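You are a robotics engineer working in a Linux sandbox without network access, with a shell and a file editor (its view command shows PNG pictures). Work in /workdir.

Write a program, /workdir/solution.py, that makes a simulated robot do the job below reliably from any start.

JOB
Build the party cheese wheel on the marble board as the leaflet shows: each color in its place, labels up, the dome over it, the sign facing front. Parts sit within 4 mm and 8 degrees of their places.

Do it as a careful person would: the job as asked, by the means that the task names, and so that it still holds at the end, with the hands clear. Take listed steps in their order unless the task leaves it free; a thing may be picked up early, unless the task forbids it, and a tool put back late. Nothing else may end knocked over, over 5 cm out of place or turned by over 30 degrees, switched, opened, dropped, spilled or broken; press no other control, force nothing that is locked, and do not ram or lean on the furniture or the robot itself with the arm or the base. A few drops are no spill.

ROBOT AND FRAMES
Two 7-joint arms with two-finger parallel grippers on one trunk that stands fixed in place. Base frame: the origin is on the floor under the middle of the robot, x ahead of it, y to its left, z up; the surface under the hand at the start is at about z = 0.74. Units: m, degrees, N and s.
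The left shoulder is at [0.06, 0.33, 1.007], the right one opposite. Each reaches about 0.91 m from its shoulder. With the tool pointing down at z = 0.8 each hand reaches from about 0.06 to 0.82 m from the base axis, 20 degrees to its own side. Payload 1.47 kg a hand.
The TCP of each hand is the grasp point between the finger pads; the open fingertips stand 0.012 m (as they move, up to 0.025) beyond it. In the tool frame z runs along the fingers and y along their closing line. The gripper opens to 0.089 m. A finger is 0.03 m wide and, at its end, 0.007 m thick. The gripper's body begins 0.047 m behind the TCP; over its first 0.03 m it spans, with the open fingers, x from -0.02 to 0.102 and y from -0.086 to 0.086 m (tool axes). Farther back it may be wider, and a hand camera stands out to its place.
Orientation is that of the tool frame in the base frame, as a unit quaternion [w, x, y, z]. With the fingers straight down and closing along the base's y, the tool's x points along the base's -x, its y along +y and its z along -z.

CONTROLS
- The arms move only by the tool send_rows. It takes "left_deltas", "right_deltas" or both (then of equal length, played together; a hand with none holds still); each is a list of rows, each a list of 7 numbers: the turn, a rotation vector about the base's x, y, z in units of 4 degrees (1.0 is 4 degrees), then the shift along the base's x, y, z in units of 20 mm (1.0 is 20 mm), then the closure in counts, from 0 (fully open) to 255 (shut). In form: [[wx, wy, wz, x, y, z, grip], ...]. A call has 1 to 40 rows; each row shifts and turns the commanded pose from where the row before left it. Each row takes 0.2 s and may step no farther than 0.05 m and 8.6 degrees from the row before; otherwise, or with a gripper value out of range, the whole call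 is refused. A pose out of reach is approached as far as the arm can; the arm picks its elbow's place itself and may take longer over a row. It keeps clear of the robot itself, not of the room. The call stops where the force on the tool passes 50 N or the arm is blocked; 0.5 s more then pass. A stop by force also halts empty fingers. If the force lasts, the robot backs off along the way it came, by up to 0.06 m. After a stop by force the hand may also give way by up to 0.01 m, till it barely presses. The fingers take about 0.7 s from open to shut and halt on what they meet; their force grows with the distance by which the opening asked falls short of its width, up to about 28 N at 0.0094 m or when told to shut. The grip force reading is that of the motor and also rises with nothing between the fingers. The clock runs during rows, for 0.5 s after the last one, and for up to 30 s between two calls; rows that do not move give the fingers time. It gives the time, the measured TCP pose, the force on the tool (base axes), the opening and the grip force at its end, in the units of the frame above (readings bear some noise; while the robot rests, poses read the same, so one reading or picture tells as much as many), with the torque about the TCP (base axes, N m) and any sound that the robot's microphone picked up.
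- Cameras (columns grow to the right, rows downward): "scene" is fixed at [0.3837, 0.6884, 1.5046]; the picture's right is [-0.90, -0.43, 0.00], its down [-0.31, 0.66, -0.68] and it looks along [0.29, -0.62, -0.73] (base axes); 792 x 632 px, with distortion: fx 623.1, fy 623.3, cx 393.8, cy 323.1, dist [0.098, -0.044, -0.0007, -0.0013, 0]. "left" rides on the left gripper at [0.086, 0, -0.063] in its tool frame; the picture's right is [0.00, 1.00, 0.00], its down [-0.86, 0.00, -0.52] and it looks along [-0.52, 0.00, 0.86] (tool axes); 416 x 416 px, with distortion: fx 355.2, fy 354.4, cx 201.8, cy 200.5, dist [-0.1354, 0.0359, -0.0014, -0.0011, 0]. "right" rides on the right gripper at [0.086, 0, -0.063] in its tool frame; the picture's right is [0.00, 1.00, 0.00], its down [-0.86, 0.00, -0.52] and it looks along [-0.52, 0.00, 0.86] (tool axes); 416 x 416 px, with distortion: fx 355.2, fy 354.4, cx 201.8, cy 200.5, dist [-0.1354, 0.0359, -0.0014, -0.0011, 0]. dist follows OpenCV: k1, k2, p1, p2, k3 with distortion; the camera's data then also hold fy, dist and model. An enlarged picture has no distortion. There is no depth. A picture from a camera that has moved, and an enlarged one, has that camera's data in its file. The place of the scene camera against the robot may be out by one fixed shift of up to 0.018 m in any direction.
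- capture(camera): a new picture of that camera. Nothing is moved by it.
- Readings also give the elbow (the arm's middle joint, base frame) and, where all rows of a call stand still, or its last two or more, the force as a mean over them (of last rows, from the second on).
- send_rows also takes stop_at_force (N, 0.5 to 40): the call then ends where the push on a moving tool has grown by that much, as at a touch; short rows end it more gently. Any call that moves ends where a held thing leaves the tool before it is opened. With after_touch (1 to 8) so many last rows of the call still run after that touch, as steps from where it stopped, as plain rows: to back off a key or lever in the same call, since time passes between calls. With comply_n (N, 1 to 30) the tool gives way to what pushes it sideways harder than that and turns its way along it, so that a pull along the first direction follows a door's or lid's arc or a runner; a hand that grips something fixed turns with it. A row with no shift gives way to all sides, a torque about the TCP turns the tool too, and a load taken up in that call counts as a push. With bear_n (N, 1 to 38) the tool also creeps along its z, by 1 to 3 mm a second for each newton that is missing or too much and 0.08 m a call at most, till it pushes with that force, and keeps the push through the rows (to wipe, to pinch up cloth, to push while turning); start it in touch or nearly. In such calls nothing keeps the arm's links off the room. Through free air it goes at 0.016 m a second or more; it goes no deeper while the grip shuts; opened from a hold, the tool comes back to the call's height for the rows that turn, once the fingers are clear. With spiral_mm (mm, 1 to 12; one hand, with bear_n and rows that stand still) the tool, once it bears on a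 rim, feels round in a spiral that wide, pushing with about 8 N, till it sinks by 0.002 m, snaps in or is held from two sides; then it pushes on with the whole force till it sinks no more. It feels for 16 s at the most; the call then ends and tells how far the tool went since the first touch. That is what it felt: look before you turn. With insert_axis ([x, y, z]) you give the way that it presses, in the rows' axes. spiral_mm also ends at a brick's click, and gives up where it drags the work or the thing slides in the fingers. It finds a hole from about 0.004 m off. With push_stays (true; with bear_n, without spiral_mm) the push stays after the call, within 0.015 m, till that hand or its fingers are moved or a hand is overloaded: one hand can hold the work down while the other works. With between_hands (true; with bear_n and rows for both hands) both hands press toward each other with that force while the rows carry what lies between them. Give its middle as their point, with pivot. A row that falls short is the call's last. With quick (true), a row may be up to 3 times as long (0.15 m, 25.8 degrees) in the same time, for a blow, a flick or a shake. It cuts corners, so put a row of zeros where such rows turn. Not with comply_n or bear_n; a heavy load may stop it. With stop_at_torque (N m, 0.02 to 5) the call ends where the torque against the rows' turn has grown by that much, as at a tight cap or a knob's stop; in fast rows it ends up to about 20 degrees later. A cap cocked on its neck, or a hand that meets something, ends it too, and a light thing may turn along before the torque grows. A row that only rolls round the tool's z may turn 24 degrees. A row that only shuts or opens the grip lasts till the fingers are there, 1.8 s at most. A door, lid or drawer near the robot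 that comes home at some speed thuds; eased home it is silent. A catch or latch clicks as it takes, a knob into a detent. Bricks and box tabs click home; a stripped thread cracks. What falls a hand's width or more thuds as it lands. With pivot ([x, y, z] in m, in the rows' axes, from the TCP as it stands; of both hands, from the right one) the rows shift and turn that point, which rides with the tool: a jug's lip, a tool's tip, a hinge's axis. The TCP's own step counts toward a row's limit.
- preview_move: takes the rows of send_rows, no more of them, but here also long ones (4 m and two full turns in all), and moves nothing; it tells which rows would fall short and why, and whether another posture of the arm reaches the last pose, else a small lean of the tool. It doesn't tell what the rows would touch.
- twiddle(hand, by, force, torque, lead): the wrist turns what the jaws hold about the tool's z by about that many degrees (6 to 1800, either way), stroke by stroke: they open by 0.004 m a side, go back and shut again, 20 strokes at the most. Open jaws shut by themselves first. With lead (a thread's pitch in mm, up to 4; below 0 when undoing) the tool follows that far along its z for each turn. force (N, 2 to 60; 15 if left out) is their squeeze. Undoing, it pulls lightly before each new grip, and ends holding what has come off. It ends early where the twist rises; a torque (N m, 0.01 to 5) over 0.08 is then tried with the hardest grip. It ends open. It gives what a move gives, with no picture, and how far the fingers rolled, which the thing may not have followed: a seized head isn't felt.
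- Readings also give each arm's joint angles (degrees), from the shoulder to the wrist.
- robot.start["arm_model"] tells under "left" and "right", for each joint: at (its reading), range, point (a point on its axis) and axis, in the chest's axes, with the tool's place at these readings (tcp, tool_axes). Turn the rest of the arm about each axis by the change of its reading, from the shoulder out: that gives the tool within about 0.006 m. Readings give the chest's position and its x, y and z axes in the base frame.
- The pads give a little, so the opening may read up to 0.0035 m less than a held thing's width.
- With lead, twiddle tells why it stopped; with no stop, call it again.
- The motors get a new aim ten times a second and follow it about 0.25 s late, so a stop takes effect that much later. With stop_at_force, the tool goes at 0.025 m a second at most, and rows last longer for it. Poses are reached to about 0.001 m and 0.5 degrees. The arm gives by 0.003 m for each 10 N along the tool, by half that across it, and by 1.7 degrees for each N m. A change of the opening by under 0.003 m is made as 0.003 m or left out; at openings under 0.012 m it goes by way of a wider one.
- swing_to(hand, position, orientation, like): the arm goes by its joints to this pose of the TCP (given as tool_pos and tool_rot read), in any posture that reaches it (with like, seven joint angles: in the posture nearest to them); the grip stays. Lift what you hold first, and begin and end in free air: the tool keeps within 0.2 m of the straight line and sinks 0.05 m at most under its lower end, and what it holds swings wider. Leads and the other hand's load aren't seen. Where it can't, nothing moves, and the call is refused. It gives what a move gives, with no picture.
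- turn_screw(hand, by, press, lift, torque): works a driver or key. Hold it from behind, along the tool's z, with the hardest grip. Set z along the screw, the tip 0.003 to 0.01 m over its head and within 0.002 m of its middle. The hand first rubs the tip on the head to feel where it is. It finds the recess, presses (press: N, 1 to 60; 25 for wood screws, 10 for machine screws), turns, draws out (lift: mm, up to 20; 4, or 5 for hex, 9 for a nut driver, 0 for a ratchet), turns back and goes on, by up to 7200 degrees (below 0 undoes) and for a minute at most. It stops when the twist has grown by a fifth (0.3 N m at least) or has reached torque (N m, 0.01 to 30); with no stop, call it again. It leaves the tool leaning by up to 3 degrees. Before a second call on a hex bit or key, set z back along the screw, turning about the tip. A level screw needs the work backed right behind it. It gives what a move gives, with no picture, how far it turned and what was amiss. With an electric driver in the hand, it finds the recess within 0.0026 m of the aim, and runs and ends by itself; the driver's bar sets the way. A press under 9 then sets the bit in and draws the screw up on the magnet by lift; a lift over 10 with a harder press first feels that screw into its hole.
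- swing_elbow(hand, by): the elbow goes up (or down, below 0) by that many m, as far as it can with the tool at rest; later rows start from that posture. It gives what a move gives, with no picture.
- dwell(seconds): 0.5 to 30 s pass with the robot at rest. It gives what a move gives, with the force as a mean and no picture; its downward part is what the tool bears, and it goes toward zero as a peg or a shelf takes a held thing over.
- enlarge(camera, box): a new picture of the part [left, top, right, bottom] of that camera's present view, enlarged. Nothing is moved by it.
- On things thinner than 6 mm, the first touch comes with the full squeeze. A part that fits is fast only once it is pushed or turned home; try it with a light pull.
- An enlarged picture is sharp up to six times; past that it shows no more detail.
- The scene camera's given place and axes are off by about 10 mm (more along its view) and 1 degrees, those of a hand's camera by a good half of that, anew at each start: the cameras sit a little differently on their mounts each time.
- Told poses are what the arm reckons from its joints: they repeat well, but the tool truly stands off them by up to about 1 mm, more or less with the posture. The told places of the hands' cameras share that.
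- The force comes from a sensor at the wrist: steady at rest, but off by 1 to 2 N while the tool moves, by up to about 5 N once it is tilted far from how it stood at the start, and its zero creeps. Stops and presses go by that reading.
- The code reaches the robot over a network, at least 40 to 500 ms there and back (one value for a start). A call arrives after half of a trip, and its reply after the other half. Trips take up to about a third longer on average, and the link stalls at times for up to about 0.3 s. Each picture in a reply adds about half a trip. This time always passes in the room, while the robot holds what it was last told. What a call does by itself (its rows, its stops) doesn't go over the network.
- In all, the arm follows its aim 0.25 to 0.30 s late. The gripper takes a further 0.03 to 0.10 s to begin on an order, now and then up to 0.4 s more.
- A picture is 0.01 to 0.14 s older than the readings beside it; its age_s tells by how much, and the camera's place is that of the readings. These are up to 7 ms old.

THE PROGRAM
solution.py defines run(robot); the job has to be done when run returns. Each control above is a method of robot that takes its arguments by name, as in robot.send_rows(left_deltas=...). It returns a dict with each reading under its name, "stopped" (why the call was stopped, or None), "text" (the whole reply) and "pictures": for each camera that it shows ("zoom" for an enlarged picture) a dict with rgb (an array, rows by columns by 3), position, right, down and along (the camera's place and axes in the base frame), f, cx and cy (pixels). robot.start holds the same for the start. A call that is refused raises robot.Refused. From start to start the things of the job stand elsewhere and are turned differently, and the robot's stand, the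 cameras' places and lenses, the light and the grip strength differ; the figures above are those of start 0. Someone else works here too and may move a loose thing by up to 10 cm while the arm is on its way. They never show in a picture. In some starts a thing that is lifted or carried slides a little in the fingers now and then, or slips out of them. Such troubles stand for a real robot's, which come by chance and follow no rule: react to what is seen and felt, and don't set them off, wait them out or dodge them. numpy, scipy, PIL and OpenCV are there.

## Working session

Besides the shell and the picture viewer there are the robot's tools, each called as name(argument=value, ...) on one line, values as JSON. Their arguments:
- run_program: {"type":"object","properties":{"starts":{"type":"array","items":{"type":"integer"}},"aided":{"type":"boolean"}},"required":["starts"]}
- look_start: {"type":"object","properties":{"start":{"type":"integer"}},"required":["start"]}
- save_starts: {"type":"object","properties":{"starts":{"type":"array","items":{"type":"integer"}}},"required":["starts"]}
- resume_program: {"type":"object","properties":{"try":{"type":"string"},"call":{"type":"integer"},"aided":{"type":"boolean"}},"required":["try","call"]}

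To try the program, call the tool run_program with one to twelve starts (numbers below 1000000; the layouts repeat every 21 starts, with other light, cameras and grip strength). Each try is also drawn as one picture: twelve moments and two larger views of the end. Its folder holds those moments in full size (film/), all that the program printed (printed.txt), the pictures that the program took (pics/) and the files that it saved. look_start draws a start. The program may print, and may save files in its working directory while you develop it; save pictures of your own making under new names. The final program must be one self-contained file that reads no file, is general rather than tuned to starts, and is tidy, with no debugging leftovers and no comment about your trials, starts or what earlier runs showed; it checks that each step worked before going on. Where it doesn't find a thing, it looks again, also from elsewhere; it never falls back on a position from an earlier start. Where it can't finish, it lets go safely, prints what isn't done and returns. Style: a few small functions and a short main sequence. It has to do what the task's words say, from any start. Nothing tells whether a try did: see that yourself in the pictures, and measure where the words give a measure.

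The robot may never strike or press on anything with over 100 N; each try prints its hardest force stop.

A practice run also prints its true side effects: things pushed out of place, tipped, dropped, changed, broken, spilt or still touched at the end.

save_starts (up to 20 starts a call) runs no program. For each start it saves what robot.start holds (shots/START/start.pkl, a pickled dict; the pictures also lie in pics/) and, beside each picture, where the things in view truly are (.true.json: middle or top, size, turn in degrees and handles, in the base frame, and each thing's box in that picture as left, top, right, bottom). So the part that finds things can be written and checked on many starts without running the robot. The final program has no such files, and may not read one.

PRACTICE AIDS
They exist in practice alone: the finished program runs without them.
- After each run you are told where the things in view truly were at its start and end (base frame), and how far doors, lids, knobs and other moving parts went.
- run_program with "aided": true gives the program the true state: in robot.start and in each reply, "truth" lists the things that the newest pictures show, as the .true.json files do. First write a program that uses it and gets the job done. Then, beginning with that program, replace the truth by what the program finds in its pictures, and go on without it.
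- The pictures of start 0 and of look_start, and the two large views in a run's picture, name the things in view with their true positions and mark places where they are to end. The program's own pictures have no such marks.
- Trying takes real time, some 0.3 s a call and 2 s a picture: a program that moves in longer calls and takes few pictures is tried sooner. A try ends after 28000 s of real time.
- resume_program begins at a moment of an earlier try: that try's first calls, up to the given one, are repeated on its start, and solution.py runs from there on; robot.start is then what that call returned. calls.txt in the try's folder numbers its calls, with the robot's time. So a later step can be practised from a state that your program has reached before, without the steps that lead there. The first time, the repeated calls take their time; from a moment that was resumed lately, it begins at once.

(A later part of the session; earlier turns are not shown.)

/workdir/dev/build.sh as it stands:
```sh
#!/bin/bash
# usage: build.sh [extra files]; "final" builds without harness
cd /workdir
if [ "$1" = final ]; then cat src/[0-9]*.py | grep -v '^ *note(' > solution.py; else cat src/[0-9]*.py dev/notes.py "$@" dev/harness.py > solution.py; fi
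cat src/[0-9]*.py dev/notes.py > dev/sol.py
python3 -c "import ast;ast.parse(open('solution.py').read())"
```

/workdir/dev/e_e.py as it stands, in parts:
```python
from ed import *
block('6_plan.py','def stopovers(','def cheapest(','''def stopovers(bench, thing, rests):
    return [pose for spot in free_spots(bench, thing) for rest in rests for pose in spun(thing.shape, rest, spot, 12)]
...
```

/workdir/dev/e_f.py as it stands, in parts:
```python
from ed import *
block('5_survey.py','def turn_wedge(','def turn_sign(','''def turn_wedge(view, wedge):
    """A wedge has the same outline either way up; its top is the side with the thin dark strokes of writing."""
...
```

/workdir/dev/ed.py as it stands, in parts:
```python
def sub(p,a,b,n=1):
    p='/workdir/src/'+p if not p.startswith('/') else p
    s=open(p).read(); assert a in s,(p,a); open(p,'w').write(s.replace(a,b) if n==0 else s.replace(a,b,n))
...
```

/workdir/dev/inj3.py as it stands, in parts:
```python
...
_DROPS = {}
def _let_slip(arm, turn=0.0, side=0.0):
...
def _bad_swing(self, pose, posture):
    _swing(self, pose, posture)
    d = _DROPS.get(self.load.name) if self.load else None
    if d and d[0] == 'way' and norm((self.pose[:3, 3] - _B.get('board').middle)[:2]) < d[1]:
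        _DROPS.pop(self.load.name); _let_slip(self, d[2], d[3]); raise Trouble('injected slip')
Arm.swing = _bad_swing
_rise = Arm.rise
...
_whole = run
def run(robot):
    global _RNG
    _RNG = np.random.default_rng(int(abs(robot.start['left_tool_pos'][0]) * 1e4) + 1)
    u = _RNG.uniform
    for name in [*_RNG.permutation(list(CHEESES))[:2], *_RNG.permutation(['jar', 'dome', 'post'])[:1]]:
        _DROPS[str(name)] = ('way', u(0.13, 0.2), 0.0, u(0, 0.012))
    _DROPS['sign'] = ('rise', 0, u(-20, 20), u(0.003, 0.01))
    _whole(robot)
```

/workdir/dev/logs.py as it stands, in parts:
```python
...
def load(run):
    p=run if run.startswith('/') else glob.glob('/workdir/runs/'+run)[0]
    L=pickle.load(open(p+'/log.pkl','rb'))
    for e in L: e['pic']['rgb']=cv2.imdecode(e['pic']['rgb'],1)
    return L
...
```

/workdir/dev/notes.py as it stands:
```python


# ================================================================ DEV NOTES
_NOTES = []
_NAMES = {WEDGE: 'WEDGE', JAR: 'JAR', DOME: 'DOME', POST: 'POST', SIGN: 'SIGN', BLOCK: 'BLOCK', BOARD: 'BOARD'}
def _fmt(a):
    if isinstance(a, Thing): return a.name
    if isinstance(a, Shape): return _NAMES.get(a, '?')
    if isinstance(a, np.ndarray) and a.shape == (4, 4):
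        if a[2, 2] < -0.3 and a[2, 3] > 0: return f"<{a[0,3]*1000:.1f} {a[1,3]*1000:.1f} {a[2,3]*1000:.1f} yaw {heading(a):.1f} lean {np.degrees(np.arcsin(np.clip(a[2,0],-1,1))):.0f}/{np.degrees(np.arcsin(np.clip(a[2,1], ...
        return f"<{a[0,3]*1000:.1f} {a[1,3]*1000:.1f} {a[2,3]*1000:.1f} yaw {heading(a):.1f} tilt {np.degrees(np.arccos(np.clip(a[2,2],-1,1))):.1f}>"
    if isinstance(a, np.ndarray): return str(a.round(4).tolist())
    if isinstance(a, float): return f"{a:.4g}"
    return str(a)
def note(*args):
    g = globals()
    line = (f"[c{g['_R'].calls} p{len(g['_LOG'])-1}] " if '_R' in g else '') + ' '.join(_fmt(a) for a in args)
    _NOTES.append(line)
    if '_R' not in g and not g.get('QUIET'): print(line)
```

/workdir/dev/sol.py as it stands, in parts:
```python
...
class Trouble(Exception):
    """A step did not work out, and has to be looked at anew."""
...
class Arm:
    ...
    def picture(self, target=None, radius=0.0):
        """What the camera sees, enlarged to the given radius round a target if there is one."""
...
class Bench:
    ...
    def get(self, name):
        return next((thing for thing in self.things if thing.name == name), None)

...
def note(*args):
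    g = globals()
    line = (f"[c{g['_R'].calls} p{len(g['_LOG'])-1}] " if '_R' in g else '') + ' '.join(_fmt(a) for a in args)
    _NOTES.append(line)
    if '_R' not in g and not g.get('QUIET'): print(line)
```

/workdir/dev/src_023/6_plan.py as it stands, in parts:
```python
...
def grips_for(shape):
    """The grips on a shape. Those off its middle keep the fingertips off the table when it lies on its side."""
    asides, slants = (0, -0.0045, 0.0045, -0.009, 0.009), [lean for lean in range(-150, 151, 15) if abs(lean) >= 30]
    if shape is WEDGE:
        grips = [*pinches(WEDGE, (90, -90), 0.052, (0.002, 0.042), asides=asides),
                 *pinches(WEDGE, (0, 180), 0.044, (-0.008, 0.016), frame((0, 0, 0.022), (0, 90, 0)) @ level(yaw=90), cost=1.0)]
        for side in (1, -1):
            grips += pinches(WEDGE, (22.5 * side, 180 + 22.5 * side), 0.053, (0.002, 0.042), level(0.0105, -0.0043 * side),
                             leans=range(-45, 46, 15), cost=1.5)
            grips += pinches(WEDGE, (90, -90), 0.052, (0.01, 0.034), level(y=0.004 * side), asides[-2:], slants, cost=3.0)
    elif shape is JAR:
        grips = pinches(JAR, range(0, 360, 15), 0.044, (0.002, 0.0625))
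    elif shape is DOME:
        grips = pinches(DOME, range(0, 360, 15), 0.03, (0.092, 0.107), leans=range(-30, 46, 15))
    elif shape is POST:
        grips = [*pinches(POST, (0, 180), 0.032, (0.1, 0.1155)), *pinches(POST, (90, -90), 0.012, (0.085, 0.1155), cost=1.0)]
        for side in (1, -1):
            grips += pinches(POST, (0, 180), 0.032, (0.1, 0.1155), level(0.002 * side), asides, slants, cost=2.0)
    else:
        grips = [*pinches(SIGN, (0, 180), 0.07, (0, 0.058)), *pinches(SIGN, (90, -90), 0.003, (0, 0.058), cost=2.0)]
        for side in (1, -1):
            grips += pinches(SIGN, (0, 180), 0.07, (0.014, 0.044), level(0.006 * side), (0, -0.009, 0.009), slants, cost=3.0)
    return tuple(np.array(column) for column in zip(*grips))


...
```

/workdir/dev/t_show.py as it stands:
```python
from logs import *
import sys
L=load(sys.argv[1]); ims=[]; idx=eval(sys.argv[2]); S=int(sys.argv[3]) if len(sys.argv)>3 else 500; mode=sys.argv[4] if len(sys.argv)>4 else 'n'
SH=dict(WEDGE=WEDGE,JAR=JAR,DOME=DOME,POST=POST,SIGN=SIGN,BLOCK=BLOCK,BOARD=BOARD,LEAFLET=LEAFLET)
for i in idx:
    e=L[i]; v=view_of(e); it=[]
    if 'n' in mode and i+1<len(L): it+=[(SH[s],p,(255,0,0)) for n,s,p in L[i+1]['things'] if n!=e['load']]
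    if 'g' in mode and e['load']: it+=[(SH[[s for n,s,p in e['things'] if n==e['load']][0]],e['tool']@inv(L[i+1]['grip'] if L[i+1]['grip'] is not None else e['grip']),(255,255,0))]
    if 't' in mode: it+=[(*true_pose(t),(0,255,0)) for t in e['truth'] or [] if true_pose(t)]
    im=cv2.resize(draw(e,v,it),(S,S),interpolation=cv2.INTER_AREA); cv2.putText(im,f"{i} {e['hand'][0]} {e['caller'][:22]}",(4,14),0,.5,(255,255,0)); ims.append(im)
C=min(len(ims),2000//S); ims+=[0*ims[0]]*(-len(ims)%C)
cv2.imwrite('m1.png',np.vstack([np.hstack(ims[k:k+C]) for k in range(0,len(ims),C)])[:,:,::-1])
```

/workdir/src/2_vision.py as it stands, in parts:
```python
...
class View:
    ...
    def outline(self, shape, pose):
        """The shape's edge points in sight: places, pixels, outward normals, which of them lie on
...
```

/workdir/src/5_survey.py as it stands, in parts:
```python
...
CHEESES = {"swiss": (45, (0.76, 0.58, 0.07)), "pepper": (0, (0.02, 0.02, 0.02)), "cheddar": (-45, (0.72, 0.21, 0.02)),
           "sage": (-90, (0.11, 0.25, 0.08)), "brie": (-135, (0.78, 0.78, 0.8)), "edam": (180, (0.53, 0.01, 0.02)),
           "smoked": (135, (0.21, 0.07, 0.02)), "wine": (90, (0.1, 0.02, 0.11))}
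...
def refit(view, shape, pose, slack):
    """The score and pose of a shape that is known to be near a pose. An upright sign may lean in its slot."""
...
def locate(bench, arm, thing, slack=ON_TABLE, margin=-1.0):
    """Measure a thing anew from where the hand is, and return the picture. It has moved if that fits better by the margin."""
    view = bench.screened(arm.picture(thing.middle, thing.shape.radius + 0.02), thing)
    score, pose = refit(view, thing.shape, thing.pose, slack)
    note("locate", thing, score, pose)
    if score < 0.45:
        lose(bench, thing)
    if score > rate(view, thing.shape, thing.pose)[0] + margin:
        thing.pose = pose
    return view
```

```bash
cd /workdir/dev; python3 t_show.py 023_start8 "[172,173,217,218]" 450 x
```

```text
(no output)
```

View /workdir/dev/m1.png

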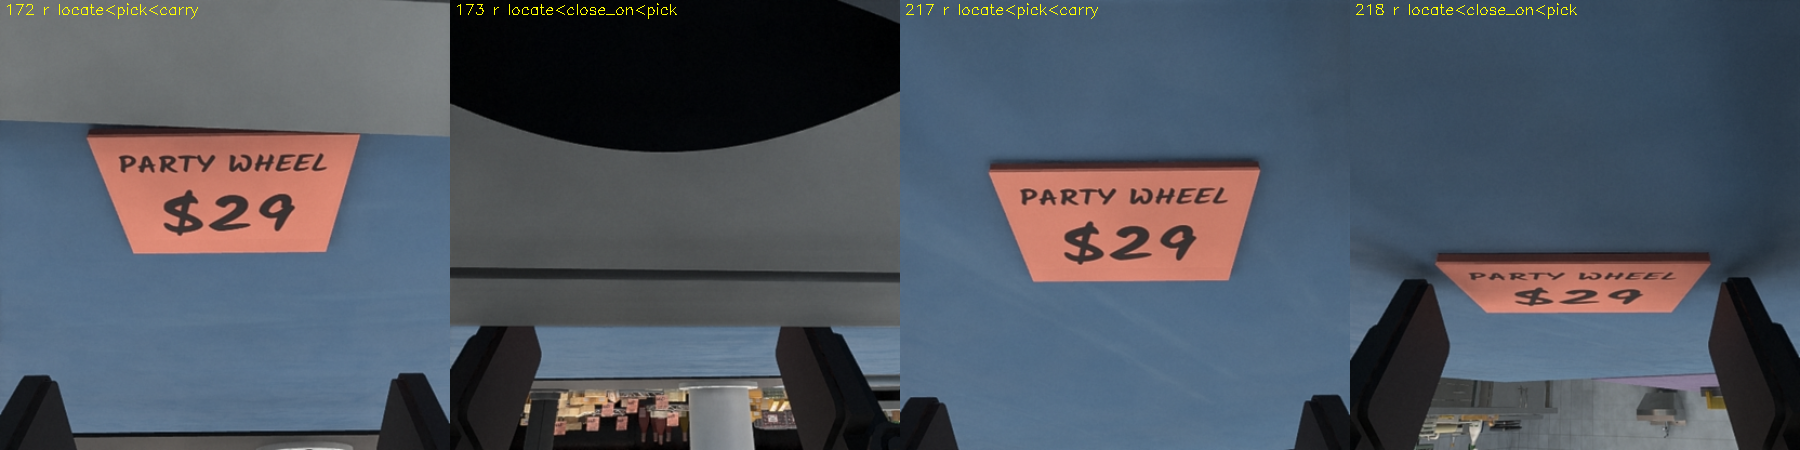

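```bash
cd /workdir/dev && python3 - <<'E'
from ed import *
sub('5_survey.py','''    score, pose = refit(view, thing.shape, thing.pose, slack)
    note("locate"''','''    if len(view.outline(thing.shape, thing.pose)[0]) < 12:
        return view
    score, pose = refit(view, thing.shape, thing.pose, slack)
    note("locate"''')
sub('5_survey.py','''"""Measure a thing anew from where the hand is, and return the picture. It has moved if that fits better by the margin."""''',
'''"""Measure a thing anew if it is in the hand's sight, and return the picture. It has moved if that fits better by the margin."""''')
sub('6_plan.py',"[lean for lean in range(-150, 151, 15) if abs(lean) >= 30]","[lean for lean in range(-150, 151, 15) if abs(lean) >= 30]")
sub('6_plan.py',"(0, -0.009, 0.009), slants, cost=3.0)","(0, -0.009, 0.009),\n                             [lean for lean in slants if abs(lean) != 90], cost=3.0)")
E
./build.sh dev/inj3.py; cat t_sign.py; timeout 550 python3 t_sign.py
```

```text
from t_plan import *
def desc(p): return f"{p[2,0]:+.1f},{p[2,1]:+.1f},{p[2,2]:+.1f}"
for s in eval(sys.argv[1]):
  for dx,z in ((0.07,0),(0.1,0),(-0.075,0),(0.02,0.0216),(-0.02,0.0216)):
    b=bench_for(s)
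    for m in PARTS:
        if m!='sign' and b.get(m): b.get(m).pose=seats(b,m)[0]
    th=b.get('sign'); p0=th.pose
    # toppled over its lower edge, away from or toward the robot
    rest=frame(turn=(0,90*np.sign(dx),0)); mid=apply(rest,SIGN.middle)
    th.pose=level(*apply(p0,np.array([dx,0,0]))[:2],TABLE+z+0.0015,heading(p0)+10)@moved(rest,-mid)
    out=[]; t0=time.time(); m0=th.middle
    for k in range(6):
        try: arm,grip,w,goal=plan(b,th,next_places(b,th))
        except Trouble: out.append('FAIL'); break
        l=sol._NOTES[-1].split(); t1=th.pose@grip; t2=goal@grip
        lean=lambda t:np.degrees(np.arcsin(t[2,0]))
        out.append(f"{arm.hand[0]}{l[3]}:{float(l[4]):.1f}/w{w*1000:.0f}/l{lean(t1):.0f}>{lean(t2):.0f}[{desc(goal)}]")
        th.pose=goal
        if -0.3<goal[2,0]<-0.1:
            foot=apply(goal,np.array([0,0,0.058*(goal[2,2]<0)])); ax=unit(np.cross(goal[:3,0],-UP))
            th.pose=frame(foot,ax*np.degrees(np.arccos(-goal[2,0])))@level(*-foot)@goal; th.pose[2,3]=TABLE+0.0015
        if in_place(b,'sign'): break
    print(s,dx,z,m0.round(2),*out,f'{time.time()-t0:.0f}s',flush=True)Traceback (most recent call last):
  File "/workdir/dev/t_sign.py", line 3, in <module>
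    for s in eval(sys.argv[1]):
                  ~~~~~~~~^^^
IndexError: list index out of range
```

```bash
cd /workdir/dev && (timeout 560 python3 t_sign.py "[0,3,8]" > /tmp/a.txt & timeout 560 python3 t_sign.py "[13,16,5]" > /tmp/b.txt; wait); cat /tmp/a.txt /tmp/b.txt
```

```text
0 0.07 0 [ 0.85 -0.34  0.74] r2:21.4/w70/l30>30[-1.0,+0.0,+0.0] l1:11.7/w70/l-30>60[+0.0,+0.0,+1.0] 3s
0 0.1 0 [ 0.88 -0.34  0.74] r2:22.4/w70/l30>30[-1.0,+0.0,+0.0] l1:11.7/w70/l-30>60[+0.0,+0.0,+1.0] 3s
0 -0.075 0 [ 0.71 -0.33  0.74] r2:20.7/w70/l15>15[+1.0,+0.0,+0.0] l1:11.9/w70/l60>-40[-0.2,+0.0,-1.0] l1:12.1/w70/l-30>60[+0.0,+0.0,+1.0] 6s
0 0.02 0.0216 [ 0.8  -0.34  0.76] r2:20.8/w70/l15>15[-1.0,+0.0,+0.0] r1:11.7/w70/l-30>60[+0.0,+0.0,+1.0] 3s
0 -0.02 0.0216 [ 0.76 -0.33  0.76] r2:20.7/w70/l15>15[+1.0,+0.0,+0.0] l1:11.9/w70/l60>-40[-0.2,+0.0,-1.0] l1:12.1/w70/l-30>60[+0.0,+0.0,+1.0] 6s
3 0.07 0 [ 0.8  -0.33  0.74] r2:21.0/w70/l15>15[-1.0,+0.0,+0.0] r1:11.9/w70/l60>-30[+0.0,+0.0,+1.0] 4s
3 0.1 0 [ 0.83 -0.33  0.74] r2:21.4/w70/l30>30[-1.0,+0.0,+0.0] r1:11.9/w70/l60>-30[+0.0,+0.0,+1.0] 3s
3 -0.075 0 [ 0.66 -0.33  0.74] r2:20.5/w70/l15>15[+1.0,+0.0,+0.0] r1:11.7/w70/l60>-40[-0.2,+0.0,-1.0] r1:12.4/w70/l-30>60[+0.0,+0.0,+1.0] 6s
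3 0.02 0.0216 [ 0.75 -0.33  0.76] r2:20.7/w70/l15>15[-1.0,+0.0,+0.0] r1:11.9/w70/l60>-30[+0.0,+0.0,+1.0] 3s
3 -0.02 0.0216 [ 0.71 -0.33  0.76] r2:20.5/w70/l15>15[+1.0,+0.0,+0.0] r1:11.7/w70/l60>-40[-0.2,+0.0,-1.0] r1:12.4/w70/l-30>60[+0.0,+0.0,+1.0] 6s
8 0.07 0 [ 0.72 -0.26  0.74] r2:20.6/w70/l15>15[-1.0,+0.0,+0.0] r1:11.9/w70/l60>-30[+0.0,+0.0,+1.0] 3s
8 0.1 0 [ 0.75 -0.27  0.74] r2:20.6/w70/l15>15[-1.0,+0.0,+0.0] r1:11.9/w70/l60>-30[+0.0,+0.0,+1.0] 3s
8 -0.075 0 [ 0.58 -0.25  0.74] l1:13.5/w70/l60>-40[-0.2,+0.0,+1.0] l1:12.1/w70/l-30>60[+0.0,+0.0,+1.0] 2s
8 0.02 0.0216 [ 0.67 -0.26  0.76] r2:20.7/w70/l15>15[-1.0,+0.0,+0.0] r1:11.9/w70/l60>-30[+0.0,+0.0,+1.0] 3s
8 -0.02 0.0216 [ 0.64 -0.26  0.76] l1:11.1/w70/l60>-40[-0.2,+0.0,+1.0] l1:12.1/w70/l-30>60[+0.0,+0.0,+1.0] 2s
13 0.07 0 [ 0.83 -0.46  0.74] r2:21.3/w70/l30>30[-1.0,+0.0,+0.0] l1:11.5/w70/l-30>60[+0.0,+0.0,+1.0] 2s
13 0.1 0 [ 0.86 -0.45  0.74] r2:22.3/w70/l30>30[-1.0,+0.0,+0.0] l1:11.5/w70/l-30>60[+0.0,+0.0,+1.0] 2s
13 -0.075 0 [ 0.69 -0.49  0.74] r2:20.5/w70/l15>15[+1.0,+0.0,+0.0] r1:11.7/w70/l60>-40[-0.2,+0.0,-1.0] l1:12.5/w70/l-30>60[+0.0,+0.0,+1.0] 6s
13 0.02 0.0216 [ 0.78 -0.47  0.76] r2:20.7/w70/l15>15[-1.0,+0.0,+0.0] l1:11.5/w70/l-30>60[+0.0,+0.0,+1.0] 2s
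13 -0.02 0.0216 [ 0.74 -0.47  0.76] r1:12.3/w70/l-45>55[-0.2,+0.0,+1.0] r1:12.5/w70/l60>-30[+0.0,+0.0,+1.0] 2s
16 0.07 0 [ 0.83 -0.38  0.74] r2:20.9/w70/l30>30[-1.0,+0.0,+0.0] l1:11.4/w70/l-30>60[+0.0,+0.0,+1.0] 2s
16 0.1 0 [ 0.86 -0.37  0.74] r2:21.6/w70/l30>30[-1.0,+0.0,+0.0] l1:11.4/w70/l-30>60[+0.0,+0.0,+1.0] 2s
16 -0.075 0 [ 0.69 -0.4   0.74] r2:20.6/w70/l15>15[+1.0,+0.0,+0.0] r1:11.8/w70/l60>-40[-0.2,+0.0,-1.0] r1:12.4/w70/l-30>60[+0.0,+0.0,+1.0] 5s
16 0.02 0.0216 [ 0.78 -0.39  0.76] r2:20.3/w70/l15>15[-1.0,+0.0,+0.0] l1:11.4/w70/l-30>60[+0.0,+0.0,+1.0] 3s
16 -0.02 0.0216 [ 0.74 -0.39  0.76] r1:13.1/w70/l-45>55[-0.2,+0.0,+1.0] r1:12.0/w70/l-30>60[+0.0,+0.0,+1.0] 2s
5 0.07 0 [ 0.8  -0.48  0.74] r2:20.7/w70/l30>30[-1.0,+0.0,+0.0] l1:11.3/w70/l-30>60[+0.0,+0.0,+1.0] 2s
5 0.1 0 [ 0.83 -0.48  0.74] r2:21.1/w70/l30>30[-1.0,+0.0,+0.0] l1:11.3/w70/l-30>60[+0.0,+0.0,+1.0] 2s
5 -0.075 0 [ 0.66 -0.48  0.74] r2:20.5/w70/l15>15[+1.0,+0.0,+0.0] r1:11.8/w70/l60>-40[-0.2,+0.0,-1.0] l1:11.9/w70/l-30>60[+0.0,+0.0,+1.0] 6s
5 0.02 0.0216 [ 0.75 -0.48  0.76] r2:20.2/w70/l15>15[-1.0,+0.0,+0.0] l1:11.3/w70/l-30>60[+0.0,+0.0,+1.0] 2s
5 -0.02 0.0216 [ 0.71 -0.48  0.76] r1:13.1/w70/l-45>55[-0.2,+0.0,+1.0] r1:13.8/w70/l45>-45[+0.0,+0.0,+1.0] 2s
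```

```bash
cd /workdir/dev && python3 - <<'E'
s=open('inj3.py').read()
s=s.replace("if d and d[0] == 'way' and norm((self.pose[:3, 3] - _B.get('board').middle)[:2]) < d[1]:","if d and d[0] == 'way' and (norm((self.pose[:3, 3] - _B.get('board').middle)[:2]) < d[1]):")
s=s.replace("_DROPS.pop(self.load.name); _let_slip(self, d[2], d[3])\nArm.rise","_DROPS.pop(self.load.name); _let_slip(self, d[2], d[3]); raise Trouble('injected slip at rise')\nArm.rise")
i=s.index("    for name in [*_RNG")
s=s[:i]+"""    for name in [*_RNG.permutation(list(CHEESES))[:2], *_RNG.permutation(['jar', 'dome', 'post', 'sign'])[:2]]:
        _DROPS[str(name)] = ('way', u(0.1, 0.5), u(-15, 15), u(0, 0.012)) if u() < 0.7 else ('rise', 0, u(-20, 20), u(0.0, 0.006))
    _whole(robot)
"""
open('inj4.py','w').write(s)
E
./build.sh dev/inj4.py; cp -r ../src src_024
```

```text
(no output)
```

run_program(starts=[22,23,25,27,28,30,31,32,33,35,36,38], aided=true)

```text
start 22: the program ran to its end; ended at 1462 s after 818 calls; force stops 0; side effects: none; picture: runs/024_start22/film.png
truly, at the start (base frame, m): edam cheese piece middle [0.38, -0.15, 0.762], turned -114.0 degrees; brie cheese piece middle [0.75, 0.17, 0.762], turned -76.0 degrees; sage cheese piece middle [0.579, -0.21, 0.762], turned 9.0 degrees; cheddar cheese piece middle [0.395, 0.142, 0.762], turned -127.0 degrees; pepper cheese piece middle [0.551, 0.217, 0.762], turned 63.0 degrees; swiss cheese piece middle [0.577, -0.309, 0.762], turned 48.0 degrees; wine cheese piece middle [0.483, -0.017, 0.762], turned 146.0 degrees; smoked cheese piece middle [0.64, 0.281, 0.762], turned 124.0 degrees; fig jam jar middle [0.744, -0.4, 0.772], turned -19.0 degrees; cheese dome middle [0.819, 0.358, 0.794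], turned 13.0 degrees; sign post middle [0.747, -0.309, 0.798], turned -71.0 degrees; wheel price sign middle [0.837, -0.332, 0.779], turned -114.0 degrees; marble board middle [0.668, 0.005, 0.763], turned -90.0 degrees
truly, at the end (base frame, m): edam cheese piece middle [0.596, 0.005, 0.782], turned -90.0 degrees; brie cheese piece middle [0.612, -0.033, 0.782], turned -45.0 degrees; sage cheese piece middle [0.65, -0.048, 0.782], turned 0.0 degrees; cheddar cheese piece middle [0.688, -0.033, 0.782], turned 45.0 degrees; pepper cheese piece middle [0.704, 0.005, 0.782], turned 89.0 degrees; swiss cheese piece middle [0.689, 0.043, 0.782], turned 135.0 degrees; wine cheese piece middle [0.65, 0.059, 0.782], turned 180.0 degrees; smoked cheese piece middle [0.612, 0.043, 0.782], turned -135.0 degrees; fig jam jar middle [0.651, 0.005, 0.792], turned -89.0 degrees; cheese dome middle [0.651, 0.005, 0.814], turned 14.0 degrees; sign post middle [0.772, 0.005, 0.822], turned -90.0 degrees; wheel price sign middle [0.77, 0.006, 0.897], turned -90.0 degrees
swiss: injected slip | sage: injected slip | jar: injected slip | sign: injected slip at rise | The party wheel is built.

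start 23: the program ran to its end; ended at 1290 s after 910 calls; force stops 0; side effects: none; picture: runs/024_start23/film.png
truly, at the start (base frame, m): edam cheese piece middle [0.533, -0.288, 0.762], turned 150.0 degrees; brie cheese piece middle [0.495, 0.113, 0.762], turned -30.0 degrees; sage cheese piece middle [0.675, -0.22, 0.762], turned 63.0 degrees; cheddar cheese piece middle [0.401, -0.118, 0.762], turned -163.0 degrees; pepper cheese piece middle [0.374, 0.092, 0.762], turned 100.0 degrees; swiss cheese piece middle [0.413, -0.336, 0.762], turned 16.0 degrees; wine cheese piece middle [0.375, -0.21, 0.762], turned -89.0 degrees; smoked cheese piece middle [0.748, 0.129, 0.762], turned -122.0 degrees; fig jam jar middle [0.783, -0.203, 0.772], turned 110.0 degrees; cheese dome middle [0.745, 0.367, 0.794], turned -89.0 degrees; sign post middle [0.595, -0.364, 0.798], turned -74.0 degrees; wheel price sign middle [0.694, -0.429, 0.779], turned -76.0 degrees; sign block middle [0.687, -0.406, 0.751], turned -76.0 degrees; marble board middle [0.618, -0.045, 0.763], turned -90.0 degrees
truly, at the end (base frame, m): edam cheese piece middle [0.546, -0.044, 0.782], turned -90.0 degrees; brie cheese piece middle [0.562, -0.084, 0.782], turned -45.0 degrees; sage cheese piece middle [0.601, -0.099, 0.782], turned 0.0 degrees; cheddar cheese piece middle [0.638, -0.083, 0.782], turned 45.0 degrees; pepper cheese piece middle [0.654, -0.044, 0.782], turned 90.0 degrees; swiss cheese piece middle [0.639, -0.006, 0.782], turned 135.0 degrees; wine cheese piece middle [0.6, 0.008, 0.782], turned 180.0 degrees; smoked cheese piece middle [0.562, -0.007, 0.782], turned -135.0 degrees; fig jam jar middle [0.6, -0.045, 0.792], turned -90.0 degrees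; cheese dome middle [0.601, -0.045, 0.814], turned -90.0 degrees; sign post middle [0.722, -0.045, 0.822], turned -90.0 degrees; wheel price sign middle [0.721, -0.045, 0.897], turned -90.0 degrees; sign block middle [0.688, -0.406, 0.751], turned -76.0 degrees
swiss: the hand did not get there | cheddar: injected slip | cheddar: the hand was stopped as it rose | smoked: injected slip | jar: injected slip at rise | sign: injected slip | sign: it is no longer where it was | The party wheel is built.

start 25: the program ran to its end; ended at 1521 s after 938 calls; force stops 0; side effects: none; picture: runs/024_start25/film.png
truly, at the start (base frame, m): edam cheese piece middle [0.448, -0.101, 0.762], turned -135.0 degrees; brie cheese piece middle [0.533, 0.31, 0.762], turned 116.0 degrees; sage cheese piece middle [0.602, -0.412, 0.762], turned -175.0 degrees; cheddar cheese piece middle [0.434, 0.048, 0.762], turned -114.0 degrees; pepper cheese piece middle [0.552, 0.182, 0.762], turned -34.0 degrees; swiss cheese piece middle [0.639, -0.249, 0.762], turned 74.0 degrees; wine cheese piece middle [0.456, -0.274, 0.762], turned -143.0 degrees; smoked cheese piece middle [0.732, 0.178, 0.762], turned -165.0 degrees; fig jam jar middle [0.634, -0.149, 0.772], turned 28.0 degrees; cheese dome middle [0.731, 0.384, 0.794], turned -61.0 degrees; sign post middle [0.822, -0.406, 0.798], turned 62.0 degrees; wheel price sign middle [0.782, -0.286, 0.779], turned -97.0 degrees; marble board middle [0.668, 0.005, 0.763], turned -90.0 degrees; sign block middle [0.784, -0.262, 0.751], turned -97.0 degrees
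truly, at the end (base frame, m): edam cheese piece middle [0.596, 0.005, 0.782], turned -90.0 degrees; brie cheese piece middle [0.612, -0.033, 0.782], turned -45.0 degrees; sage cheese piece middle [0.651, -0.049, 0.782], turned 0.0 degrees; cheddar cheese piece middle [0.689, -0.033, 0.782], turned 45.0 degrees; pepper cheese piece middle [0.703, 0.006, 0.782], turned 90.0 degrees; swiss cheese piece middle [0.689, 0.044, 0.782], turned 135.0 degrees; wine cheese piece middle [0.649, 0.06, 0.782], turned 180.0 degrees; smoked cheese piece middle [0.612, 0.043, 0.782], turned -135.0 degrees; fig jam jar middle [0.651, 0.005, 0.792], turned -91.0 degrees; cheese dome middle [0.651, 0.006, 0.814], turned 148.0 degrees; sign post middle [0.772, 0.006, 0.822], turned 90.0 degrees; wheel price sign middle [0.771, 0.005, 0.897], turned -90.0 degrees
pepper: it is no longer where it was | brie: injected slip | brie: the arm was stopped on its way | smoked: injected slip at rise | jar: injected slip | jar: the hand was stopped as it rose | dome: injected slip | The party wheel is built.

start 27: the program ran to its end; ended at 1452 s after 854 calls; force stops 0; side effects: none; picture: runs/024_start27/film.png
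truly, at the start (base frame, m): edam cheese piece middle [0.431, -0.213, 0.762], turned 5.0 degrees; brie cheese piece middle [0.597, 0.08, 0.762], turned -45.0 degrees; sage cheese piece middle [0.621, -0.277, 0.762], turned 115.0 degrees; cheddar cheese piece middle [0.611, 0.236, 0.762], turned -76.0 degrees; pepper cheese piece middle [0.438, 0.065, 0.762], turned 162.0 degrees; swiss cheese piece middle [0.496, -0.487, 0.762], turned 112.0 degrees; wine cheese piece middle [0.348, -0.321, 0.762], turned 155.0 degrees; smoked cheese piece middle [0.513, 0.308, 0.762], turned 30.0 degrees; fig jam jar middle [0.764, -0.496, 0.772], turned 40.0 degrees; cheese dome middle [0.778, 0.201, 0.794], turned -22.0 degrees; sign post middle [0.727, -0.249, 0.798], turned -84.0 degrees; wheel price sign middle [0.674, -0.485, 0.779], turned -73.0 degrees; marble board middle [0.618, -0.095, 0.763], turned -90.0 degrees
truly, at the end (base frame, m): edam cheese piece middle [0.547, -0.095, 0.782], turned -90.0 degrees; brie cheese piece middle [0.562, -0.133, 0.782], turned -45.0 degrees; sage cheese piece middle [0.601, -0.149, 0.782], turned 0.0 degrees; cheddar cheese piece middle [0.639, -0.132, 0.782], turned 45.0 degrees; pepper cheese piece middle [0.654, -0.095, 0.782], turned 90.0 degrees; swiss cheese piece middle [0.639, -0.057, 0.782], turned 135.0 degrees; smoked cheese piece middle [0.562, -0.057, 0.782], turned -135.0 degrees; cheese dome middle [0.601, -0.095, 0.814], turned -98.0 degrees; sign post middle [0.722, -0.095, 0.822], turned -90.0 degrees; wheel price sign middle [0.722, -0.095, 0.897], turned -90.0 degrees; sign block middle [0.666, -0.463, 0.751], turned -73.0 degrees
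pepper: injected slip | smoked: injected slip | jar: injected slip | sign: injected slip at rise | The party wheel is built.

start 28: the program ran to its end; ended at 1840 s after 970 calls; force stops 0; side effects: none; picture: runs/024_start28/film.png
truly, at the start (base frame, m): edam cheese piece middle [0.355, -0.058, 0.762], turned -20.0 degrees; brie cheese piece middle [0.591, 0.187, 0.762], turned -15.0 degrees; sage cheese piece middle [0.548, -0.172, 0.762], turned 167.0 degrees; cheddar cheese piece middle [0.422, 0.275, 0.762], turned -175.0 degrees; pepper cheese piece middle [0.428, 0.142, 0.762], turned -142.0 degrees; swiss cheese piece middle [0.379, -0.222, 0.762], turned -157.0 degrees; wine cheese piece middle [0.742, -0.144, 0.762], turned 175.0 degrees; smoked cheese piece middle [0.435, 0.372, 0.762], turned -66.0 degrees; fig jam jar middle [0.68, 0.172, 0.772], turned -127.0 degrees; cheese dome middle [0.753, 0.41, 0.794], turned 123.0 degrees; sign post middle [0.592, -0.237, 0.798], turned -71.0 degrees; wheel price sign middle [0.764, -0.359, 0.779], turned -78.0 degrees; marble board middle [0.618, 0.005, 0.763], turned -90.0 degrees
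truly, at the end (base frame, m): edam cheese piece middle [0.546, 0.005, 0.782], turned -90.0 degrees; brie cheese piece middle [0.563, -0.033, 0.782], turned -45.0 degrees; sage cheese piece middle [0.6, -0.049, 0.782], turned 0.0 degrees; cheddar cheese piece middle [0.638, -0.033, 0.782], turned 45.0 degrees; pepper cheese piece middle [0.654, 0.005, 0.782], turned 90.0 degrees; swiss cheese piece middle [0.64, 0.043, 0.782], turned 135.0 degrees; wine cheese piece middle [0.6, 0.059, 0.782], turned 180.0 degrees; smoked cheese piece middle [0.563, 0.042, 0.782], turned -135.0 degrees; fig jam jar middle [0.601, 0.005, 0.792], turned -90.0 degrees; cheese dome middle [0.601, 0.005, 0.814], turned 121.0 degrees; sign post middle [0.584, -0.146, 0.746], turned 75.0 degrees; wheel price sign middle [0.764, -0.359, 0.779], turned -78.0 degrees
post: there is no room to grip it | post: there is no room to grip it | post: there is no room to grip it | post: there is no room to grip it | post: there is no room to grip it | post: there is no room to grip it | Stopped: the post could not be placed. | Not in place: post, sign

start 30: the program ran to its end; ended at 1085 s after 705 calls; force stops 0; side effects: none; picture: runs/024_start30/film.png
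truly, at the start (base frame, m): edam cheese piece middle [0.405, -0.048, 0.762], turned -63.0 degrees; brie cheese piece middle [0.695, 0.206, 0.762], turned -179.0 degrees; sage cheese piece middle [0.555, -0.102, 0.762], turned -95.0 degrees; cheddar cheese piece middle [0.561, 0.259, 0.762], turned 92.0 degrees; pepper cheese piece middle [0.494, 0.428, 0.762], turned 159.0 degrees; swiss cheese piece middle [0.433, -0.305, 0.762], turned 114.0 degrees; wine cheese piece middle [0.61, -0.304, 0.762], turned -116.0 degrees; smoked cheese piece middle [0.618, 0.358, 0.762], turned 22.0 degrees; fig jam jar middle [0.765, -0.169, 0.772], turned -41.0 degrees; cheese dome middle [0.811, 0.375, 0.794], turned -101.0 degrees; sign post middle [0.657, -0.087, 0.798], turned -36.0 degrees; wheel price sign middle [0.719, -0.321, 0.779], turned -93.0 degrees; marble board middle [0.618, 0.055, 0.763], turned -90.0 degrees
truly, at the end (base frame, m): edam cheese piece middle [0.547, 0.055, 0.782], turned -90.0 degrees; brie cheese piece middle [0.562, 0.017, 0.782], turned -45.0 degrees; sage cheese piece middle [0.601, 0.001, 0.782], turned 0.0 degrees; cheddar cheese piece middle [0.639, 0.017, 0.782], turned 45.0 degrees; pepper cheese piece middle [0.654, 0.054, 0.782], turned 90.0 degrees; swiss cheese piece middle [0.638, 0.093, 0.782], turned 135.0 degrees; wine cheese piece middle [0.599, 0.109, 0.782], turned 180.0 degrees; smoked cheese piece middle [0.562, 0.093, 0.782], turned -135.0 degrees; fig jam jar middle [0.601, 0.055, 0.792], turned -91.0 degrees; cheese dome middle [0.602, 0.055, 0.814], turned -177.0 degrees; sign post middle [0.722, 0.055, 0.822], turned -90.0 degrees; wheel price sign middle [0.72, 0.055, 0.897], turned -90.0 degrees
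swiss: injected slip at rise | edam: injected slip | dome: injected slip at rise | post: injected slip | The party wheel is built.

start 31: the program ran to its end; ended at 1506 s after 915 calls; force stops 0; side effects: none; picture: runs/024_start31/film.png
truly, at the start (base frame, m): edam cheese piece middle [0.698, -0.202, 0.762], turned -86.0 degrees; brie cheese piece middle [0.737, 0.114, 0.762], turned 96.0 degrees; sage cheese piece middle [0.438, -0.358, 0.762], turned 61.0 degrees; cheddar cheese piece middle [0.536, 0.37, 0.762], turned 6.0 degrees; pepper cheese piece middle [0.421, 0.129, 0.762], turned -101.0 degrees; swiss cheese piece middle [0.546, -0.327, 0.762], turned -158.0 degrees; wine cheese piece middle [0.591, -0.207, 0.762], turned 83.0 degrees; smoked cheese piece middle [0.56, 0.285, 0.762], turned -44.0 degrees; fig jam jar middle [0.431, -0.212, 0.772], turned -18.0 degrees; cheese dome middle [0.802, 0.322, 0.794], turned 43.0 degrees; sign post middle [0.786, -0.398, 0.798], turned 127.0 degrees; wheel price sign middle [0.71, -0.425, 0.779], turned -87.0 degrees; marble board middle [0.618, -0.045, 0.763], turned -90.0 degrees
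truly, at the end (base frame, m): edam cheese piece middle [0.546, -0.044, 0.782], turned -90.0 degrees; brie cheese piece middle [0.562, -0.083, 0.782], turned -45.0 degrees; sage cheese piece middle [0.6, -0.098, 0.782], turned 0.0 degrees; cheddar cheese piece middle [0.638, -0.083, 0.782], turned 45.0 degrees; pepper cheese piece middle [0.655, -0.045, 0.782], turned 90.0 degrees; swiss cheese piece middle [0.638, -0.007, 0.782], turned 135.0 degrees; wine cheese piece middle [0.6, 0.009, 0.782], turned 180.0 degrees; smoked cheese piece middle [0.562, -0.007, 0.782], turned -135.0 degrees; fig jam jar middle [0.601, -0.045, 0.792], turned -89.0 degrees; cheese dome middle [0.6, -0.045, 0.814], turned -65.0 degrees; sign post middle [0.722, -0.044, 0.822], turned 90.0 degrees; wheel price sign middle [0.721, -0.044, 0.897], turned -90.0 degrees; sign block middle [0.708, -0.401, 0.751], turned -87.0 degrees
swiss: injected slip | edam: injected slip | dome: injected slip | post: injected slip | The party wheel is built.

start 32: the program ran to its end; ended at 1614 s after 850 calls; force stops 0; side effects: none; picture: runs/024_start32/film.png
truly, at the start (base frame, m): edam cheese piece middle [0.542, -0.501, 0.762], turned -83.0 degrees; brie cheese piece middle [0.648, 0.166, 0.762], turned -6.0 degrees; sage cheese piece middle [0.375, -0.164, 0.762], turned -90.0 degrees; cheddar cheese piece middle [0.488, 0.173, 0.762], turned 11.0 degrees; pepper cheese piece middle [0.386, 0.018, 0.762], turned 101.0 degrees; swiss cheese piece middle [0.541, -0.4, 0.762], turned -167.0 degrees; wine cheese piece middle [0.693, -0.324, 0.762], turned -35.0 degrees; smoked cheese piece middle [0.543, 0.071, 0.762], turned 96.0 degrees; fig jam jar middle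 [0.545, -0.283, 0.772], turned 153.0 degrees; cheese dome middle [0.758, 0.328, 0.794], turned -112.0 degrees; sign post middle [0.779, 0.073, 0.798], turned -107.0 degrees; wheel price sign middle [0.747, -0.474, 0.779], turned -93.0 degrees; marble board middle [0.618, -0.095, 0.763], turned -90.0 degrees
truly, at the end (base frame, m): edam cheese piece middle [0.546, -0.095, 0.782], turned -90.0 degrees; brie cheese piece middle [0.561, -0.133, 0.782], turned -43.0 degrees; cheddar cheese piece middle [0.638, -0.132, 0.782], turned 45.0 degrees; pepper cheese piece middle [0.654, -0.094, 0.782], turned 90.0 degrees; swiss cheese piece middle [0.64, -0.057, 0.782], turned 135.0 degrees; smoked cheese piece middle [0.562, -0.057, 0.782], turned -135.0 degrees; fig jam jar middle [0.6, -0.095, 0.792], turned -87.0 degrees; cheese dome middle [0.601, -0.096, 0.814], turned 157.0 degrees; sign post middle [0.722, -0.095, 0.822], turned -90.0 degrees; wheel price sign middle [0.721, -0.094, 0.897], turned -90.0 degrees
swiss: injected slip | pepper: injected slip at rise | wine: the arm was stopped on its way | wine: the hand was stopped as it rose | jar: injected slip | dome: injected slip | The party wheel is built.

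start 33: the program ran to its end; ended at 1609 s after 961 calls; force stops 0; side effects: none; picture: runs/024_start33/film.png
truly, at the start (base frame, m): edam cheese piece middle [0.61, -0.423, 0.762], turned -130.0 degrees; brie cheese piece middle [0.527, 0.168, 0.762], turned -148.0 degrees; sage cheese piece middle [0.372, -0.349, 0.762], turned -21.0 degrees; cheddar cheese piece middle [0.52, 0.018, 0.762], turned -81.0 degrees; pepper cheese piece middle [0.625, 0.061, 0.762], turned 132.0 degrees; swiss cheese piece middle [0.694, -0.315, 0.762], turned -86.0 degrees; wine cheese piece middle [0.502, -0.333, 0.762], turned 88.0 degrees; smoked cheese piece middle [0.755, 0.013, 0.762], turned -67.0 degrees; fig jam jar middle [0.778, -0.319, 0.772], turned -20.0 degrees; cheese dome middle [0.776, 0.165, 0.794], turned -87.0 degrees; sign post middle [0.533, -0.525, 0.798], turned 144.0 degrees; wheel price sign middle [0.747, -0.463, 0.779], turned -114.0 degrees; marble board middle [0.618, -0.145, 0.763], turned -90.0 degrees
truly, at the end (base frame, m): edam cheese piece middle [0.546, -0.144, 0.782], turned -90.0 degrees; brie cheese piece middle [0.562, -0.183, 0.782], turned -45.0 degrees; sage cheese piece middle [0.601, -0.199, 0.782], turned 0.0 degrees; cheddar cheese piece middle [0.639, -0.183, 0.782], turned 45.0 degrees; pepper cheese piece middle [0.654, -0.144, 0.782], turned 90.0 degrees; swiss cheese piece middle [0.638, -0.107, 0.782], turned 135.0 degrees; wine cheese piece middle [0.599, -0.09, 0.782], turned -180.0 degrees; smoked cheese piece middle [0.562, -0.107, 0.782], turned -135.0 degrees; fig jam jar middle [0.601, -0.144, 0.792], turned -89.0 degrees; cheese dome middle [0.6, -0.145, 0.814], turned 101.0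 degrees; sign post middle [0.722, -0.145, 0.822], turned -90.0 degrees; wheel price sign middle [0.722, -0.145, 0.897], turned -90.0 degrees
pepper: injected slip at rise | cheddar: injected slip | edam: the arm was stopped on its way | dome: injected slip | post: injected slip | The party wheel is built.

start 35: the program ran to its end; ended at 1562 s after 1024 calls; force stops 0; side effects: none; picture: runs/024_start35/film.png
truly, at the start (base frame, m): brie cheese piece middle [0.535, 0.172, 0.762], turned 69.0 degrees; sage cheese piece middle [0.865, -0.405, 0.762], turned -60.0 degrees; cheddar cheese piece middle [0.683, 0.243, 0.762], turned -86.0 degrees; pepper cheese piece middle [0.442, 0.301, 0.762], turned 13.0 degrees; swiss cheese piece middle [0.695, -0.224, 0.762], turned -32.0 degrees; wine cheese piece middle [0.485, -0.003, 0.762], turned 166.0 degrees; smoked cheese piece middle [0.651, 0.127, 0.762], turned 56.0 degrees; cheese dome middle [0.831, 0.271, 0.794], turned -94.0 degrees; sign post middle [0.682, -0.312, 0.798], turned -83.0 degrees; wheel price sign middle [0.779, -0.391, 0.779], turned -86.0 degrees; marble board middle [0.668, -0.045, 0.763], turned -90.0 degrees
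truly, at the end (base frame, m): brie cheese piece middle [0.612, -0.083, 0.782], turned -45.0 degrees; sage cheese piece middle [0.651, -0.099, 0.782], turned 0.0 degrees; cheddar cheese piece middle [0.688, -0.083, 0.782], turned 45.0 degrees; pepper cheese piece middle [0.705, -0.045, 0.782], turned 90.0 degrees; swiss cheese piece middle [0.688, -0.006, 0.782], turned 135.0 degrees; wine cheese piece middle [0.65, 0.009, 0.782], turned 180.0 degrees; smoked cheese piece middle [0.612, -0.007, 0.782], turned -135.0 degrees; cheese dome middle [0.651, -0.044, 0.814], turned -90.0 degrees; sign post middle [0.772, -0.045, 0.822], turned -90.0 degrees; wheel price sign middle [0.824, -0.135, 0.753], turned -94.0 degrees
swiss: injected slip | swiss: it is no longer where it was | pepper: injected slip | pepper: it is no longer where it was | jar: injected slip | sign: injected slip | Stopped: the sign was not found. | Not in place: sign

start 36: the program ran to its end; ended at 1304 s after 799 calls; force stops 0; side effects: none; picture: runs/024_start36/film.png
truly, at the start (base frame, m): edam cheese piece middle [0.578, -0.235, 0.762], turned 15.0 degrees; brie cheese piece middle [0.541, 0.176, 0.762], turned -155.0 degrees; sage cheese piece middle [0.514, -0.37, 0.762], turned -60.0 degrees; cheddar cheese piece middle [0.634, 0.173, 0.762], turned 109.0 degrees; pepper cheese piece middle [0.395, 0.096, 0.762], turned 161.0 degrees; swiss cheese piece middle [0.334, -0.17, 0.762], turned 8.0 degrees; wine cheese piece middle [0.491, -0.161, 0.762], turned 114.0 degrees; smoked cheese piece middle [0.537, 0.281, 0.762], turned 147.0 degrees; fig jam jar middle [0.662, -0.417, 0.772], turned 161.0 degrees; cheese dome middle [0.821, 0.292, 0.794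], turned -93.0 degrees; sign post middle [0.667, -0.288, 0.798], turned 0.0 degrees; wheel price sign middle [0.74, -0.331, 0.779], turned -91.0 degrees; sign block middle [0.74, -0.307, 0.751], turned -91.0 degrees; marble board middle [0.618, 0.005, 0.763], turned -90.0 degrees; party wheel leaflet middle [0.91, -0.039, 0.873], turned -88.0 degrees
truly, at the end (base frame, m): edam cheese piece middle [0.546, 0.005, 0.782], turned -90.0 degrees; brie cheese piece middle [0.562, -0.033, 0.782], turned -45.0 degrees; sage cheese piece middle [0.6, -0.049, 0.782], turned 0.0 degrees; cheddar cheese piece middle [0.638, -0.033, 0.782], turned 45.0 degrees; pepper cheese piece middle [0.655, 0.006, 0.782], turned 90.0 degrees; swiss cheese piece middle [0.639, 0.044, 0.782], turned 135.0 degrees; wine cheese piece middle [0.6, 0.059, 0.782], turned 179.0 degrees; smoked cheese piece middle [0.562, 0.043, 0.782], turned -135.0 degrees; fig jam jar middle [0.6, 0.005, 0.792], turned -90.0 degrees; cheese dome middle [0.6, 0.004, 0.814], turned -96.0 degrees; sign post middle [0.722, 0.005, 0.822], turned 91.0 degrees; wheel price sign middle [0.724, 0.005, 0.897], turned -89.0 degrees
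swiss: injected slip at rise | brie: the arm was stopped on its way | smoked: injected slip at rise | dome: injected slip | sign: injected slip | sign: it has slid too far in the fingers | The party wheel is built.

start 38: the program ran to its end; ended at 2022 s after 1158 calls; force stops 0; side effects: none; picture: runs/024_start38/film.png
truly, at the start (base frame, m): edam cheese piece middle [0.7, -0.173, 0.762], turned 34.0 degrees; brie cheese piece middle [0.688, 0.262, 0.762], turned -81.0 degrees; cheddar cheese piece middle [0.587, 0.351, 0.762], turned -6.0 degrees; pepper cheese piece middle [0.632, 0.162, 0.762], turned 172.0 degrees; swiss cheese piece middle [0.554, -0.171, 0.762], turned 100.0 degrees; wine cheese piece middle [0.531, -0.291, 0.762], turned -120.0 degrees; smoked cheese piece middle [0.367, 0.138, 0.762], turned -29.0 degrees; fig jam jar middle [0.791, -0.357, 0.772], turned -82.0 degrees; cheese dome middle [0.833, 0.319, 0.794], turned -90.0 degrees; sign post middle [0.632, -0.303, 0.798], turned -172.0 degrees; wheel price sign middle [0.697, -0.334, 0.779], turned -91.0 degrees; marble board middle [0.618, 0.005, 0.763], turned -90.0 degrees
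truly, at the end (base frame, m): brie cheese piece middle [0.562, -0.033, 0.782], turned -45.0 degrees; sage cheese piece middle [0.601, -0.049, 0.782], turned 0.0 degrees; cheddar cheese piece middle [0.638, -0.033, 0.782], turned 45.0 degrees; pepper cheese piece middle [0.654, 0.006, 0.782], turned 90.0 degrees; swiss cheese piece middle [0.639, 0.043, 0.782], turned 135.0 degrees; wine cheese piece middle [0.6, 0.059, 0.782], turned 180.0 degrees; smoked cheese piece middle [0.562, 0.043, 0.782], turned -135.0 degrees; fig jam jar middle [0.6, 0.006, 0.792], turned -93.0 degrees; cheese dome middle [0.6, 0.005, 0.814], turned -91.0 degrees; sign post middle [0.65, -0.133, 0.746], turned -86.0 degrees; wheel price sign middle [0.697, -0.334, 0.779], turned -91.0 degrees; sign block middle [0.696, -0.31, 0.751], turned -91.0 degrees
post: there is no room to grip it | post: there is no room to grip it | post: there is no room to grip it | post: there is no room to grip it | post: there is no room to grip it | post: there is no room to grip it | Stopped: the post could not be placed. | Not in place: post, sign
```

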